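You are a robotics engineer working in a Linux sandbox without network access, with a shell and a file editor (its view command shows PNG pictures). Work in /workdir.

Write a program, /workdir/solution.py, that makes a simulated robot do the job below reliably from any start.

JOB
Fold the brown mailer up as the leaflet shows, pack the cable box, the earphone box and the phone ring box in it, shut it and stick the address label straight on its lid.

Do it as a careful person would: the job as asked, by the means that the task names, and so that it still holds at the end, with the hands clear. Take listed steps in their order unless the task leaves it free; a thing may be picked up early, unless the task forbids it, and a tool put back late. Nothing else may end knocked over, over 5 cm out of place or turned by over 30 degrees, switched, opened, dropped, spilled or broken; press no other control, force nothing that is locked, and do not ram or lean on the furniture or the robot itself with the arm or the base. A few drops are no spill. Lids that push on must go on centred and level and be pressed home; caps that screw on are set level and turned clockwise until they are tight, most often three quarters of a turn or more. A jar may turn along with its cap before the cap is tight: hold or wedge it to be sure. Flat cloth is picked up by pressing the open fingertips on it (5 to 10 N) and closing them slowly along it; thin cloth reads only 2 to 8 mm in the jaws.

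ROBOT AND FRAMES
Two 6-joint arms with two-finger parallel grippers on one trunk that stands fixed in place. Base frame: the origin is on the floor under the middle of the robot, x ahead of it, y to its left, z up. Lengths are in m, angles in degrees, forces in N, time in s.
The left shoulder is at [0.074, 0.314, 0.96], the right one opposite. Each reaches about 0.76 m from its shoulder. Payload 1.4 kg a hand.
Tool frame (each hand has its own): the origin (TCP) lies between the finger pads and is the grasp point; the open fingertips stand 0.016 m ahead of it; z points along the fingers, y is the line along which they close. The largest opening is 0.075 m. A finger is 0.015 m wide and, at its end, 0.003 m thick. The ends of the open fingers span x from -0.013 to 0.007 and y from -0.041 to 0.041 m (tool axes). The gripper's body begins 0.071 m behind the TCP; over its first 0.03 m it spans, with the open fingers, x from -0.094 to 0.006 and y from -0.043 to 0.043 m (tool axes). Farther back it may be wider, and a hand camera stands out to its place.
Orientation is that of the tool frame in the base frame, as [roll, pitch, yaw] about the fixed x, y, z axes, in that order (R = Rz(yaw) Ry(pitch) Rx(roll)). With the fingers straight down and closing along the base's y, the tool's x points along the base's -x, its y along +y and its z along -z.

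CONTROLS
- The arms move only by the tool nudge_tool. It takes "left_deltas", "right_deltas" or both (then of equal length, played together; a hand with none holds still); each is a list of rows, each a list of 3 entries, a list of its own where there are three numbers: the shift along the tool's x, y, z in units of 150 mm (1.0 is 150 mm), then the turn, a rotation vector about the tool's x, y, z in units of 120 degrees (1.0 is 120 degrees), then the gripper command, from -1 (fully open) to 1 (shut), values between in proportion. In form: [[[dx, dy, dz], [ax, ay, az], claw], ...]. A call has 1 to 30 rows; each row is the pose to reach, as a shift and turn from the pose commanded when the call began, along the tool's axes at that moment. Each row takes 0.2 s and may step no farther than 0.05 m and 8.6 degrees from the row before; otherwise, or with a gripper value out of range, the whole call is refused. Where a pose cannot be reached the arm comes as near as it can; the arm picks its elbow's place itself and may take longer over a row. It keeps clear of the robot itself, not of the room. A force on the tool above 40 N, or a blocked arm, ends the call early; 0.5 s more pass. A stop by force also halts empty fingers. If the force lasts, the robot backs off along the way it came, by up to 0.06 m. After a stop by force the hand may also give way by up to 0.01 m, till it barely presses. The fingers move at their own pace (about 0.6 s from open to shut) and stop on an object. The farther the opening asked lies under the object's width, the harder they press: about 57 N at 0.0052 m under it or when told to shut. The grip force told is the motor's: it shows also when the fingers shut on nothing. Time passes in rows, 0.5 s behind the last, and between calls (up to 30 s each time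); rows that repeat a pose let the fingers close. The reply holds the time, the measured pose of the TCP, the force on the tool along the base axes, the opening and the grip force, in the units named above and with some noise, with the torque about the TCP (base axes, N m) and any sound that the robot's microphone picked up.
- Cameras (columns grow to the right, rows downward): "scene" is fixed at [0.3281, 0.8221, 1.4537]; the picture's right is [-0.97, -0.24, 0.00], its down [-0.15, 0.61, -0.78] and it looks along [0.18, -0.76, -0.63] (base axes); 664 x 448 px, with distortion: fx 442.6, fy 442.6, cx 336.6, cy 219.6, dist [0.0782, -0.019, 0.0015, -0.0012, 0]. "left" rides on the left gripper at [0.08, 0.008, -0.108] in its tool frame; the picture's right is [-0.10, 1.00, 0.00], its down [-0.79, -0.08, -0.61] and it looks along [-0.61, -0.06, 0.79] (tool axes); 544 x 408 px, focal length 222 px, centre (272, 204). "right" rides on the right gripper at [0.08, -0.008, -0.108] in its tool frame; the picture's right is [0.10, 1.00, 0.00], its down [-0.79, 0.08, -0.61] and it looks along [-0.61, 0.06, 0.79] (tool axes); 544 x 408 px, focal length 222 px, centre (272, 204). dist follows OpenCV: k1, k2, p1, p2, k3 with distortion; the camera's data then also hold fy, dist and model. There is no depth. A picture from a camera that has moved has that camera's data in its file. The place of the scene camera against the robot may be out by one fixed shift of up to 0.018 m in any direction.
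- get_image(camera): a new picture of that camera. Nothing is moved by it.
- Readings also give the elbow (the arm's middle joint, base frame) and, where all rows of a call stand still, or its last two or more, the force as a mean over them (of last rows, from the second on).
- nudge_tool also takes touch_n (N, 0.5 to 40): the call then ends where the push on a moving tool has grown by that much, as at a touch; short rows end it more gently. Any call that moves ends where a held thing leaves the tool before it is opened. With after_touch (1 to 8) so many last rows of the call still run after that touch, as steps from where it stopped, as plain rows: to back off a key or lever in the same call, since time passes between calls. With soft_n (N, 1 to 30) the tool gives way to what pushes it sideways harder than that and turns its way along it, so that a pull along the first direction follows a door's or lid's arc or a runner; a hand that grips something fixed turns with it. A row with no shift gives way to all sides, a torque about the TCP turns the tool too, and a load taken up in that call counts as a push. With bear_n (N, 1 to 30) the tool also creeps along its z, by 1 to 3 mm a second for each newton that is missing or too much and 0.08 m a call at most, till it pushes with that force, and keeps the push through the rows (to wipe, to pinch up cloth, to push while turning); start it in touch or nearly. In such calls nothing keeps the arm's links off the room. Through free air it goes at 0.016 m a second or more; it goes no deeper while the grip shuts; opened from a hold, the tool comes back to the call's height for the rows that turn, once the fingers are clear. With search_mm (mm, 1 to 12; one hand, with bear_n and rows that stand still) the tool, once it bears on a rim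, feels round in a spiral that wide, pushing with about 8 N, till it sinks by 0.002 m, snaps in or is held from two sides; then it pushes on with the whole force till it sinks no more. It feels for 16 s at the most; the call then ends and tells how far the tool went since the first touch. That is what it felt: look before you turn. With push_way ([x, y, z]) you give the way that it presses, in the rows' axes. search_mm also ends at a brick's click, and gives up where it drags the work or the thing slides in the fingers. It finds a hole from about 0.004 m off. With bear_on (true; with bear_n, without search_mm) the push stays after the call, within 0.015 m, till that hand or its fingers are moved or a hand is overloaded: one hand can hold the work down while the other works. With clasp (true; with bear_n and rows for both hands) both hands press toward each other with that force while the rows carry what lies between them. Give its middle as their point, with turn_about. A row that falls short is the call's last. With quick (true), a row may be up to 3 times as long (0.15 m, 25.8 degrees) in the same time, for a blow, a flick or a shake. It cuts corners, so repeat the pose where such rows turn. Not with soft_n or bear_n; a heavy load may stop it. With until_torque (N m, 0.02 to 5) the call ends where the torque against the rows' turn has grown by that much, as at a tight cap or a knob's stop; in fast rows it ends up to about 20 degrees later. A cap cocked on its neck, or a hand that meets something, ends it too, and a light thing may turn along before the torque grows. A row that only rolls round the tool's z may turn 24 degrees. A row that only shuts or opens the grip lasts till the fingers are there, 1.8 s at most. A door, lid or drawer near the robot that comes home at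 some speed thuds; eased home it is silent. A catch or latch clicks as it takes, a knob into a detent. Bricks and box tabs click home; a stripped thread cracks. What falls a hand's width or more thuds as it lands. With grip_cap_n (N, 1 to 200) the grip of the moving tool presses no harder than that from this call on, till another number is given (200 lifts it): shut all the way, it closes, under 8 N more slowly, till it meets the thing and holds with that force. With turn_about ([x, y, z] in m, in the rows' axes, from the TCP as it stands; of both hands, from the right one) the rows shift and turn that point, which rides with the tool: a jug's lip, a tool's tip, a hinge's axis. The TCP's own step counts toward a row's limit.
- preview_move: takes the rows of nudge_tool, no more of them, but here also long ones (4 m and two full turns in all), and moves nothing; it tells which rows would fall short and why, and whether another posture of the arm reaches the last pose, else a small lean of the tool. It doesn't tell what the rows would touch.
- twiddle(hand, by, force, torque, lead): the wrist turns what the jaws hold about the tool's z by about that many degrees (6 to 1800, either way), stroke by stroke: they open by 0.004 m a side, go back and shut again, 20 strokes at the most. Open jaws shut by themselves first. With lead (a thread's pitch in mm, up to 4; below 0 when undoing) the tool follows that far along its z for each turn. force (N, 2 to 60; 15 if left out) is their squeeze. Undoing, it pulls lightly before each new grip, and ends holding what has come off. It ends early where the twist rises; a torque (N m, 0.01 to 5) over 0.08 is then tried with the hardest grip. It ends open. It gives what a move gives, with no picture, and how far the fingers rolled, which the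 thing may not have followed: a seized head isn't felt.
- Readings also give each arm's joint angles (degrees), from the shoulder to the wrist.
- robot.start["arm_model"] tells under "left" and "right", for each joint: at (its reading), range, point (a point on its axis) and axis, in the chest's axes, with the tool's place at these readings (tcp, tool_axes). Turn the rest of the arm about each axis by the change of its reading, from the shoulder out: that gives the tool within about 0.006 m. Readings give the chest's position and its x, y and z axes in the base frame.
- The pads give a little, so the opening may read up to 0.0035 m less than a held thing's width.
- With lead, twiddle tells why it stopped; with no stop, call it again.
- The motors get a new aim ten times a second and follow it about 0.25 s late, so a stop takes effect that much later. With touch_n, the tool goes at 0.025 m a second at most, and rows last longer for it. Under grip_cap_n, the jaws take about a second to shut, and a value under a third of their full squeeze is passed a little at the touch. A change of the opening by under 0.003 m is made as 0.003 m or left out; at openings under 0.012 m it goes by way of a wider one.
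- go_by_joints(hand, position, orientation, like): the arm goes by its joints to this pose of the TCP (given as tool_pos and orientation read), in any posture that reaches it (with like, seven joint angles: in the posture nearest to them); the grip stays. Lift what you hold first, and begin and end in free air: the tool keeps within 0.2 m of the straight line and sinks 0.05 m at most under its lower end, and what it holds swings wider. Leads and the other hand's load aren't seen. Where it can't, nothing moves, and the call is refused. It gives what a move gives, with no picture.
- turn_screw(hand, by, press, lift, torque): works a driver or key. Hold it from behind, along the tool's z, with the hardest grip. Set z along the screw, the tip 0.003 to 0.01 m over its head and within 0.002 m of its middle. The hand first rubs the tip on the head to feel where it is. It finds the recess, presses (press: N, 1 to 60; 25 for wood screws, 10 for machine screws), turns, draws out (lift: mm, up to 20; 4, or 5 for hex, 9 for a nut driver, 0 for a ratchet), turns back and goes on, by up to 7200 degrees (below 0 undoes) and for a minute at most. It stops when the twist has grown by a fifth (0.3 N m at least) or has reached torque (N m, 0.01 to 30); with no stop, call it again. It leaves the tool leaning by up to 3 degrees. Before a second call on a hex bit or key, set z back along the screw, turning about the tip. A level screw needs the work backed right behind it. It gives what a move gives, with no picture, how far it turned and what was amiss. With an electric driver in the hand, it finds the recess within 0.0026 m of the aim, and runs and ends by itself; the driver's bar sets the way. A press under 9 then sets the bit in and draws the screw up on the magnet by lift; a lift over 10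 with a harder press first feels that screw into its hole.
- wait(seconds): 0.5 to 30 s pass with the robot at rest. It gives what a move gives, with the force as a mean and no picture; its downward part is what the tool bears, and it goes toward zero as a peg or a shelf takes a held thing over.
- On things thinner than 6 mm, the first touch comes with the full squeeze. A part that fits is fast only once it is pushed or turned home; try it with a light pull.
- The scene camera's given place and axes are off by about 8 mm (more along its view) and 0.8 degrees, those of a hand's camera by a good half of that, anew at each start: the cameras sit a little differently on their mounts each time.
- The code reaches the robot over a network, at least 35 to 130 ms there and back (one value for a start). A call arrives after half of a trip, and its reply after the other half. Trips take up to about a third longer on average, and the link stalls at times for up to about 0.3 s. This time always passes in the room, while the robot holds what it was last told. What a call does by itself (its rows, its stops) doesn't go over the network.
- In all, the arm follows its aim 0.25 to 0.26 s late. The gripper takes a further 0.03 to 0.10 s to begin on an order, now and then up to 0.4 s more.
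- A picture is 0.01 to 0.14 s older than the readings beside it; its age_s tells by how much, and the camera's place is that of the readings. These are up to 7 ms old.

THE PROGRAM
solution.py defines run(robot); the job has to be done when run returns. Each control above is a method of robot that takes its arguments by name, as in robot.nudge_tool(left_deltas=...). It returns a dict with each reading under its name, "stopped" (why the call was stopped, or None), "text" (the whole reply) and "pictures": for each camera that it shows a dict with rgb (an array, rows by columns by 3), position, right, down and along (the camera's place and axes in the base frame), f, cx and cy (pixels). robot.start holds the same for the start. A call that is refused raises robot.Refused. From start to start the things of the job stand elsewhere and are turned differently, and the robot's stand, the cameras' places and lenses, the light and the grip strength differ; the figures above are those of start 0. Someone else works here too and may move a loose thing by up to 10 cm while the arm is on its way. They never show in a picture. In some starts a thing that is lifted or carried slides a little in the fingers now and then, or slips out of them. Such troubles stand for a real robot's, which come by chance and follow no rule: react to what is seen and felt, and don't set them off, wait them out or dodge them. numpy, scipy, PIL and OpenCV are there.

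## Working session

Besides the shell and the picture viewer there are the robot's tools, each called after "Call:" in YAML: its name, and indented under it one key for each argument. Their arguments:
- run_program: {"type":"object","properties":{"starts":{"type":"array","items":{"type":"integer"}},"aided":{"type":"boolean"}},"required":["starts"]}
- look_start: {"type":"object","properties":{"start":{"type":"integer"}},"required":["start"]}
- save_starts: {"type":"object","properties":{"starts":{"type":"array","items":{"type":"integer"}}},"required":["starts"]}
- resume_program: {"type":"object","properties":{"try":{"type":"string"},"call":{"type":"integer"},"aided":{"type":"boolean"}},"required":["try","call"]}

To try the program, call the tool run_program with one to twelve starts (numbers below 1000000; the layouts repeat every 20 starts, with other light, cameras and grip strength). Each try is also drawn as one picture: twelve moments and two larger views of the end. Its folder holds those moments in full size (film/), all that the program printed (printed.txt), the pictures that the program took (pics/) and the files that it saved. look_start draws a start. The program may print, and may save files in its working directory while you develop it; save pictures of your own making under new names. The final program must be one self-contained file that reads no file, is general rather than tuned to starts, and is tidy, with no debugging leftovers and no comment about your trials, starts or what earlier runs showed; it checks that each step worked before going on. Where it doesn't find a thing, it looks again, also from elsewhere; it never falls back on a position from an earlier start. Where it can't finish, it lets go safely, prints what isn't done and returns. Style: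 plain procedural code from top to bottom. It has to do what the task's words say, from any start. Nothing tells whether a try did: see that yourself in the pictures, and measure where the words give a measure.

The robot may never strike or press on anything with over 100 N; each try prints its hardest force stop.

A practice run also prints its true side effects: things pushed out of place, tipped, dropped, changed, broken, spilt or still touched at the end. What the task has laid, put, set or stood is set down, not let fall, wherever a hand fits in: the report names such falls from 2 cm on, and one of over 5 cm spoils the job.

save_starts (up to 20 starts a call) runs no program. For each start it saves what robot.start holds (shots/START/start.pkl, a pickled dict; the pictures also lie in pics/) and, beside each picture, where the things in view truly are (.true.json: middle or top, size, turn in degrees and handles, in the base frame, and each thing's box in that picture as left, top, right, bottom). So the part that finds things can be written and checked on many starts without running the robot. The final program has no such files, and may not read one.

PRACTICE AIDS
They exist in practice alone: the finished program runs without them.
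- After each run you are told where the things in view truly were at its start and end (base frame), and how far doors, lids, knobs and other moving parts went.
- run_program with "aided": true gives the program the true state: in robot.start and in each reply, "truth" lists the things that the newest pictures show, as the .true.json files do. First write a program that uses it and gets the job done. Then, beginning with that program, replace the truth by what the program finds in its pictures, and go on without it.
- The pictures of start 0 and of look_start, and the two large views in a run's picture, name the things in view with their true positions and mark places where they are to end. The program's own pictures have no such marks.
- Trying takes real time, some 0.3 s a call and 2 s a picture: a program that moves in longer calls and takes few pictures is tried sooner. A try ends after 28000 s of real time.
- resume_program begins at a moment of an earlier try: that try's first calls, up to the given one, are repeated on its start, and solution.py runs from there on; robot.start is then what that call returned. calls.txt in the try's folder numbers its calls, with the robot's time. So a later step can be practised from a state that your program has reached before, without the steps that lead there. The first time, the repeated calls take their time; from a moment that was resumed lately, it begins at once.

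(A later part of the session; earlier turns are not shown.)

View /workdir/v/a.png

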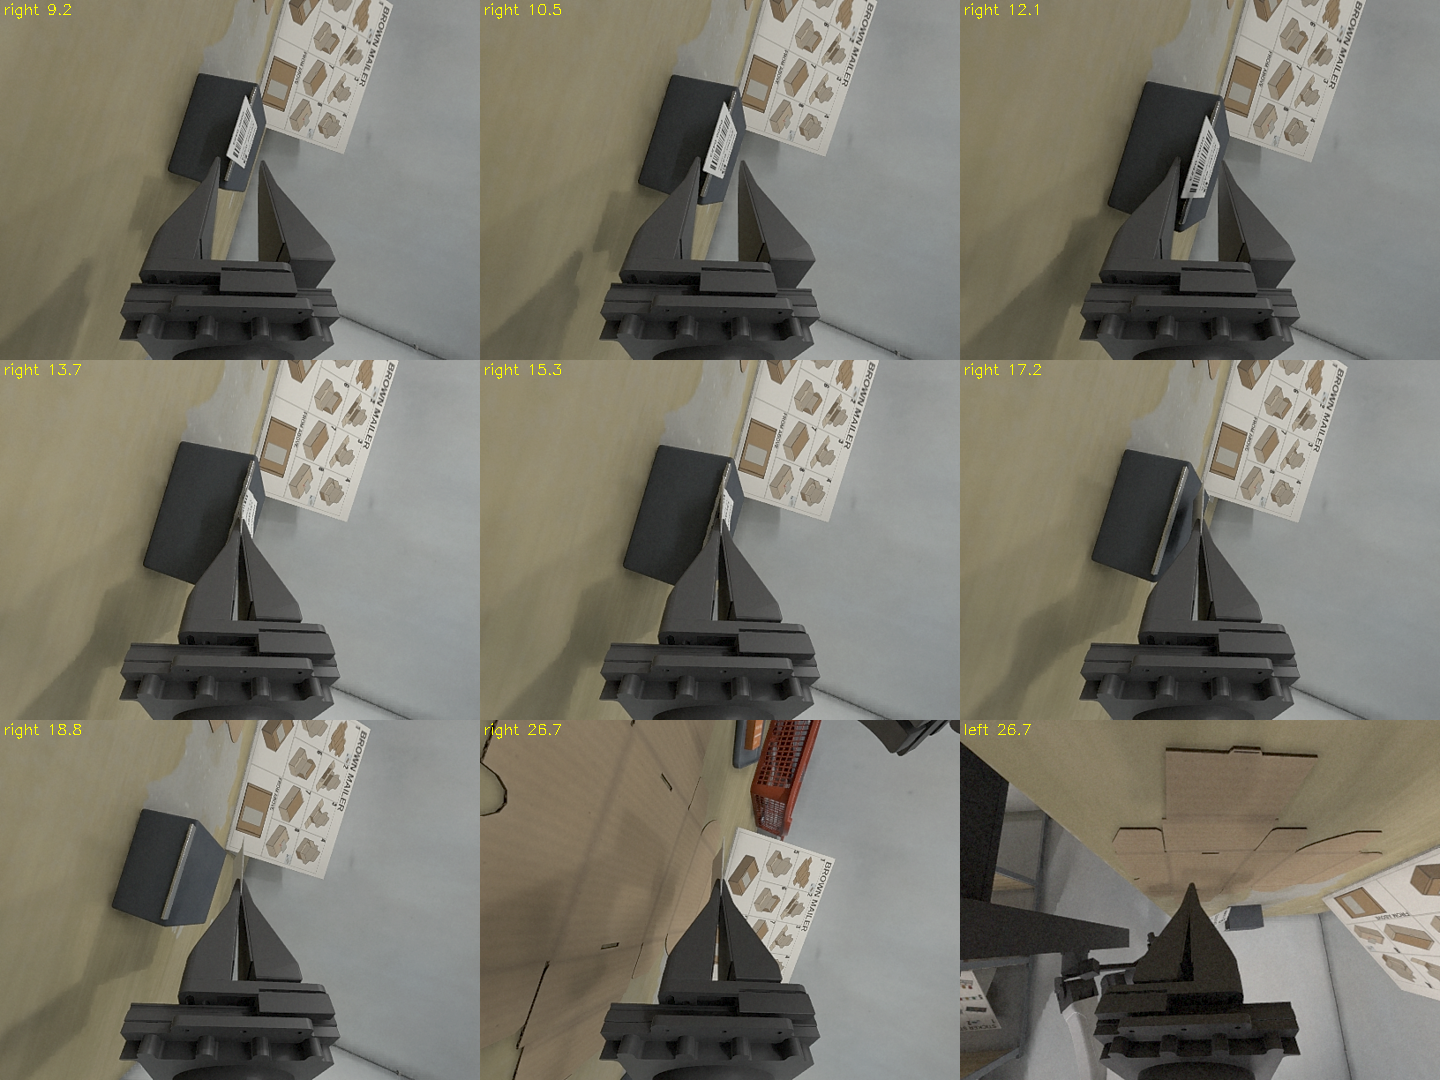

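```bash
cd /workdir && ls && wc -l *.py && cat lib.py
```

```text
__pycache__
bound.pkl
box.py
c1.py
c2.py
c3.py
c4.py
c5.py
cal.py
cal_10.json
cal_7.json
d1.py
d2.py
d3.py
d4.py
d5.py
d6.py
dev.py
dr.sh
dry.py
e1.py
e2.py
e3.py
e4.py
e5.py
fit0.py
geo.py
geo0.py
k1.py
kin.py
last.py
lay.py
lib.py
mont.py
pics
rect.py
runs
shots
solution.py
solution_dev.py
sph.npy
st
start0
steps.py
steps_old.py
t1.py
t2.py
t3.pkl
t3.py
t4.pkl
t4.py
t5.pkl
t5.py
t6.py
t7.py
t8.py
tex.npy
v
    64 box.py
    17 c1.py
    39 c2.py
    10 c3.py
    32 c4.py
    49 c5.py
    72 cal.py
    17 d1.py
    13 d2.py
    22 d3.py
     9 d4.py
    14 d5.py
    26 d6.py
   167 dev.py
     7 dry.py
    19 e1.py
    14 e2.py
    27 e3.py
    12 e4.py
    20 e5.py
    52 fit0.py
    28 geo.py
    25 geo0.py
    15 k1.py
    60 kin.py
    12 last.py
    11 lay.py
   177 lib.py
    20 mont.py
    30 rect.py
     3 solution.py
     3 solution_dev.py
   251 steps.py
    74 steps_old.py
     9 t1.py
    16 t2.py
    32 t3.py
    58 t4.py
    29 t5.py
    23 t6.py
    33 t7.py
    22 t8.py
  1633 total
import sys, numpy as np, re, pickle, os, glob, json, itertools
from kin import *
from cal import fk,qof,mount,crease_obs,crease_res,least_squares
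from geo import boxes,sat,BODY,TABLE,sub,KJ
import box
from box import on,frames,held
np.set_printoptions(precision=3,suppress=True,linewidth=200)
H=('left','right'); SG={'left':-1,'right':1}; OTHER={'left':'right','right':'left'}
DOWN=rpy([180,0,180]); TIP=np.array([0,0,16.]); GP=np.array([0,0,4.])
class S: pass
class D: robot=None; dry=False; shots=[]
class Trouble(Exception): pass
NAMES={'front wall':'fw','back wall':'bw','lid':'lid','tuck flap':'tuck'}
for s in('left','right'):
    for a,b in(('front ear','fe'),('back ear','be'),('outer wall','ow'),('wall top','wt'),('inner wall','iw'),('lid wing','wing')): NAMES[s+' '+a]=s[0]+b
def call(name,**k):
    r=getattr(D.robot,name)(**k); S.n+=1; note(r)
    for l in r['text'].split('\n'):
        if re.search('click|sound|hear|thud|crack|snap',l): print('   SOUND',S.n,l[:120])
    return r
def note(r):
    if 'left_tool_pos' in r: S.read={k:v for k,v in r.items() if k not in('pictures','truth')}
    new={NAMES.get(t['name'][13:],t['name']):dict(t,t=S.read['clock']) for t in r.get('truth',[])}; S.truth.update(new)
    if 'brown mailer' in new and new['brown mailer']['tilt']<2:
        b=new['brown mailer']; Rb=rot([0,0,1],b['yaw'])
        for n,kids,e in(('bw',('lid','lbe','rbe'),(0,1,0)),('fw',('lfe','rfe'),(0,-1,0)),('low',('lwt',),(-1,0,0)),('row',('rwt',),(1,0,0))):
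            k=next((k for k in kids if k in new),None)
            if n not in new and k:
                p=Rb.T@(np.array(new[k]['pivot'])-b['centre'])*1000; S.truth[n]=dict(t=S.read['clock'],now=(np.degrees(np.arctan2(p[2],p@e-(51.5 if e[1] else 88.3)))+90)%360-90)
def meas(h): return np.array(S.read[h+'_tool_pos']),rpy(S.read[h+'_orientation'])
def init(robot,key):
    D.robot=robot; D.key=key
    if robot.start['clock']>0.5:
        f=max(glob.glob('/workdir/st/%s_*.pkl'%key),key=lambda f:(abs(float(f[:-4].split('_')[-1])-robot.start['clock'])<.26,os.path.getmtime(f)))
        for k,v in pickle.load(open(f,'rb')).items(): setattr(S,k,v)
        print('resumed',f,robot.start['clock']); note(robot.start); return
    S.n=0;S.truth={};S.step=0;S.a={};S.off={h:np.zeros(6) for h in H}; note(robot.start)
    S.cmd={h:meas(h) for h in H}; S.w={h:75. for h in H}; S.pose={}
    t=S.truth['brown mailer']; S.c=np.array(t['centre'][:2]+[.75]); S.Rm=rot([0,0,1],t['yaw'])
def mark(name):
    if D.dry: print('==',name); return
    call('wait',seconds=.5); print('== before',name,'call',S.n)
    pickle.dump({k:v for k,v in vars(S).items() if k[0]!='_'},open('/workdir/st/%s_%.2f.pkl'%(D.key,S.read['clock']),'wb'))
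def mori(head=0,pitch=0,lean=0): return rot([0,0,1],90+head)@rot([1,0,0],lean)@rot([0,1,0],-pitch)@DOWN
def fA(w): return np.array([0,-w/2,16.])
def fB(w): return np.array([0,w/2,16.])
def world(p,R,tip): return S.c+S.Rm@(np.array(p,float)-R@tip)/1000,S.Rm@R
def W(h,p,R,w=None,tip=TIP,F=(0,0,0),M=(0,0,0)):
    """command that brings the point tip of the hand to p and loads it with F and M"""
    pw,Rw=world(p,R,tip); q=aik(h,pw,Rw)
    if q is None: raise Trouble('%s hand cannot reach %s'%(h,np.round(p)))
    _,_,P,A,_=fk(h,q,True); tau=np.cross(A,pw+Rw@tip/1000-P)@(S.Rm@np.array(F,float))+A@(S.Rm@np.array(M,float))
    return fk(h,q-S.off[h]+np.degrees(tau/KJ))+(w,(pw,Rw))
def compliance(h,p,R,tip):
    pw,Rw=world(p,R,tip); _,_,P,A,_=fk(h,aik(h,pw,Rw),True); J=S.Rm.T@np.cross(A,pw+Rw@tip/1000-P).T; return 1000*(J/KJ)@J.T
def dense(p0,R0,w0,wps,step,ang):
    out=[]
    for wp in wps:
        p,R=wp[:2]; w=w0 if wp[2] is None else wp[2]
        rv=Rot.from_matrix(R0.T@R).as_rotvec(degrees=True)
        n=int(max(1,np.ceil(np.linalg.norm(p-p0)*1000/step),np.ceil(np.linalg.norm(rv)/ang)))
        out+=[(p0+(p-p0)*k/n,R0@Rot.from_rotvec(rv*k/n,degrees=True).as_matrix(),w) for k in range(1,n+1)]
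        p0,R0,w0=p,R,w
    return out
def audit(P):
    m=dict(slack=99,body=99,hands=99)
    for k in range(max(map(len,P.values()))):
        at={h:P[h][k] if h in P else S.cmd[h]+(S.w[h],) for h in H}; sl={h:slack(h,*at[h][:2]) for h in H}
        m['slack']=min(m['slack'],*[sl[h] for h in P])
        if min(sl.values())<-50: continue
        B={h:boxes(h,*at[h]) for h in H}
        m['hands']=min(m['hands'],sat(B['left'],B['right'])); m['body']=min(m['body'],*[sat(sub(B[h],slice(0,9)),BODY) for h in P])
    return m
def move(left=None,right=None,step=30,ang=7,**kw):
    I={h:w for h,w in(('left',left),('right',right)) if w}
    P={h:dense(*S.cmd[h],S.w[h],w,step,ang) for h,w in I.items()}; n=max(map(len,P.values()))
    for h in P: P[h]+=[P[h][-1]]*(n-len(P[h]))
    m=audit(P)
    if m['slack']<3 or min(m['body'],m['hands'])<5: print('  !!',list(P),{k:round(float(v)) for k,v in m.items()})
    if D.dry and step>=25:
        Q=box.sheet(frames(**S.a))@S.Rm.T+1000*S.c
        for h in P:
            g=[]
            for p,R,w in P[h]:
                if slack(h,p,R)>-20: c,A,e=sub(boxes(h,p,R,w),slice(1,None)); g.append((abs(np.einsum('kni,kij->knj',Q-c[:,None],A))-e[:,None]).max(2).min())
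            if g and min(g[1:-2],default=99)<4: print('  transit',h,sys._getframe(2).f_code.co_name,sys._getframe(2).f_lineno,np.round(g).astype(int).clip(-99,99)[-14:])
    i=0
    while i<n:
        j=min(n,i+30)
        for h in P:
            j=next((k for k in range(i,j) if np.trace(S.cmd[h][1].T@P[h][k][1])<0.15),j)
        a={h+'_deltas':[[(S.cmd[h][1].T@(p-S.cmd[h][0])/.15).tolist(),(Rot.from_matrix(S.cmd[h][1].T@R).as_rotvec(degrees=True)/120).tolist(),float(1-w/37.5)] for p,R,w in P[h][i:j]] for h in P}
        if not D.dry:
            if min(m['body'],m['hands'])<5 or m['slack']<3:
                t=call('preview_move',**a)['text']
                if 'fall short' in t: raise Trouble(t[:200])
            r=call('nudge_tool',**a,**kw)
            extra={k:r[k] for k in r if not k.startswith(('left_','right_','chest','stopped')) and k not in('text','clock','truth','pictures') and 'allow' not in k and 'stops so far' not in k}
            if extra: print('   extra:',extra)
            if r['stopped'] and 'left the tool' in r['stopped']:
                print('   ',r['stopped'][:60]); k=i+int(re.search(r'row (\d+)',r['stopped']).group(1))-1
                for h in P: S.cmd[h]=meas(h); P[h]=dense(*S.cmd[h],S.w[h],P[h][k:],step+1,ang+.5)
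                i,n=0,max(map(len,P.values()))
                for h in P: P[h]+=[P[h][-1]]*(n-len(P[h]))
                continue
            if r['stopped'] or 'out of reach' in r['text']: raise Trouble('stopped: %s'%r['stopped'])
        for h in P: S.cmd[h]=P[h][j-1][:2]; S.w[h]=P[h][j-1][2]
        i=j
    for h in I: S.pose[h]=I[h][-1][3]
def go(h,*wps,**kw): move(**{h:list(wps)},**kw)
def true(h): return S.pose[h] if D.dry else fk(h,qof(S.read,h)+S.off[h])
def at(h,tip=TIP):
    p,R=true(h); return S.Rm.T@((p-S.c)*1000+R@tip)
def ori(h): return S.Rm.T@true(h)[1]
def force(h): return S.Rm.T@np.array(S.read[h+'_ft_force'])
def snap(*cams,tag=''):
    if D.dry: return
    for c in cams:
        pic=call('get_image',camera=c)['pictures'][c]
        D.shots.append(dict(cam=c,tag=tag,pic=pic,read=dict(S.read),truth=dict(S.truth),c=S.c,Rm=S.Rm,a=dict(S.a),off=dict(S.off)))
    return pic
def dump(): pickle.dump(D.shots,open('shots.pkl','wb'))
def rep(h,tag='',tip=TIP):
    if D.dry: return
    t=S.truth['brown mailer']; old=lambda t:'' if t['t']==S.read['clock'] else '?'
    print(tag,h[0],*np.round(at(h,tip)).astype(int),'F',*np.round(force(h)).astype(int),'w%.1f'%(S.read[h+'_gripper_width']*1000),'|',*np.round(S.Rm.T@(np.array(t['centre'])-S.c)*1000).astype(int),'%.0f'%t['yaw'],str(t['tilt'])+old(t),'|',*['%s=%.0f%s'%(n,t['now'],old(t)) for n,t in sorted(S.truth.items()) if n in box.PAN and abs(t['now'])>1.5 and (not S.watch or n in S.watch)])
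S.watch=()
def look(*cams,**expect):
    S.a.update(expect)
    if D.dry: return
    snap(*(cams or('scene','left','right')),tag='look'); t=S.truth['brown mailer']
    S.Rm=rot([0,0,1],t['yaw']); S.c=np.array(t['centre'][:2]+[.75])
    if 'rock' in expect: S.a['rock']=t['tilt']; S.c+=S.Rm[:,1]*.0515*(np.cos(np.radians(t['tilt']))-1)
    S.a.update({n:t['now'] for n,t in S.truth.items() if n in box.PAN and t['t']==S.read['clock']})
def absolute(h,p,R,w=None): return fk(h,aik(h,np.array(p),R)-S.off[h])+(w,(np.array(p),R))
def park(*hs): move(**{h:[absolute(h,(.27,-.33*SG[h],1.0),rot([0,0,1],30*SG[h])@DOWN)] for h in hs},step=45,ang=8)
def calibrate(key): S.off={h:np.array(v) for h,v in json.load(open('/workdir/cal_%s.json'%key)).items()}
def runsteps(robot,key,steps):
    init(robot,key)
    try:
        for k,f in enumerate(steps):
            if k<S.step: continue
            S.step=k; mark(f.__name__); f()
        S.step=len(steps); mark('end')
    except Trouble as e: print('TROUBLE',e)
    snap('scene','left','right'); dump()
def room(h,wp,w,others=(),states=(),skip=()):
    """margins (mm) of a command: joints, robot's body, other hand, table, card"""
    m=[3*slack(h,*wp[:2])]
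    if m[0]<0: return m
    b=boxes(h,*wp[:2],w); p,R=wp[3]
    return m+[sat(sub(b,slice(0,9)),BODY),min([sat(b,o) for o in others],default=99),2*sat(sub(boxes(h,p,R,w),slice(2,None)),TABLE),
              min([2*armgap(h,p,R,w,F)[0] for F in states],default=99)]
def armgap(h,p,R,w,F):
    """gap (mm) between the card and the arm behind the fingers"""
    c,A,e=sub(boxes(h,p,R,w),slice(2,None)); P=box.sheet(F)@S.Rm.T+1000*S.c
    d=(abs(np.einsum('kni,kij->knj',P-c[:,None],A))-e[:,None]).max(2).min(1); return d.min(),d.argmin()+2
def check(tag,h,wp,w,other=None,**a):
    if not D.dry: return
    F=frames(**{**S.a,**a}); o=OTHER[h]; p,R=wp[3]; P=(box.fingers(w)@R.T+(p-S.c)*1000)@S.Rm
    m=room(h,wp,w,[boxes(o,*(other or S.cmd[o])[:2],S.w[o])])
    print('  ',tag,'slack %.0f'%(m[0]/3),*(['body %.0f hands %.0f table %.0f'%(m[1],m[2],m[3]/2),'card %.0f(%d)'%armgap(h,p,R,w,F),'fingers',*['%s:%.0f'%(n,d) for n in box.PAN for d in[box.pdist(P,n,F).min()] if d<10]] if m[0]>0 else []))
def best(options,margins,label=''):
    def score(o):
        try: m=margins(o)
        except Trouble: return -99,[]
        return min(m)+.02*np.minimum(m,40).sum(),m
    (s,m),o=max(((score(o),o) for o in options),key=lambda t:t[0][0]); print('  best',label,o,np.round(m)); return o
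def shapes(h,wps,w): return [boxes(h,*wp[:2],w) for wp in wps]
def load(h,tip=TIP):
    """force and moment that the hand exerts at tip, from how far the joints trail their command"""
    if D.dry: return np.zeros(3),np.zeros(3)
    q=qof(S.read,h); p,R,P,A,_=fk(h,q,True); J=np.c_[np.cross(A,p+R@tip/1000-P),A]
    w=np.linalg.solve(J.T@J+1e-5*np.eye(6),J.T@(KJ*np.radians(aik(h,*S.cmd[h])-q))); return S.Rm.T@w[:3],S.Rm.T@w[3:]

def rest(t):
    if not D.dry: call('wait',seconds=t)
```

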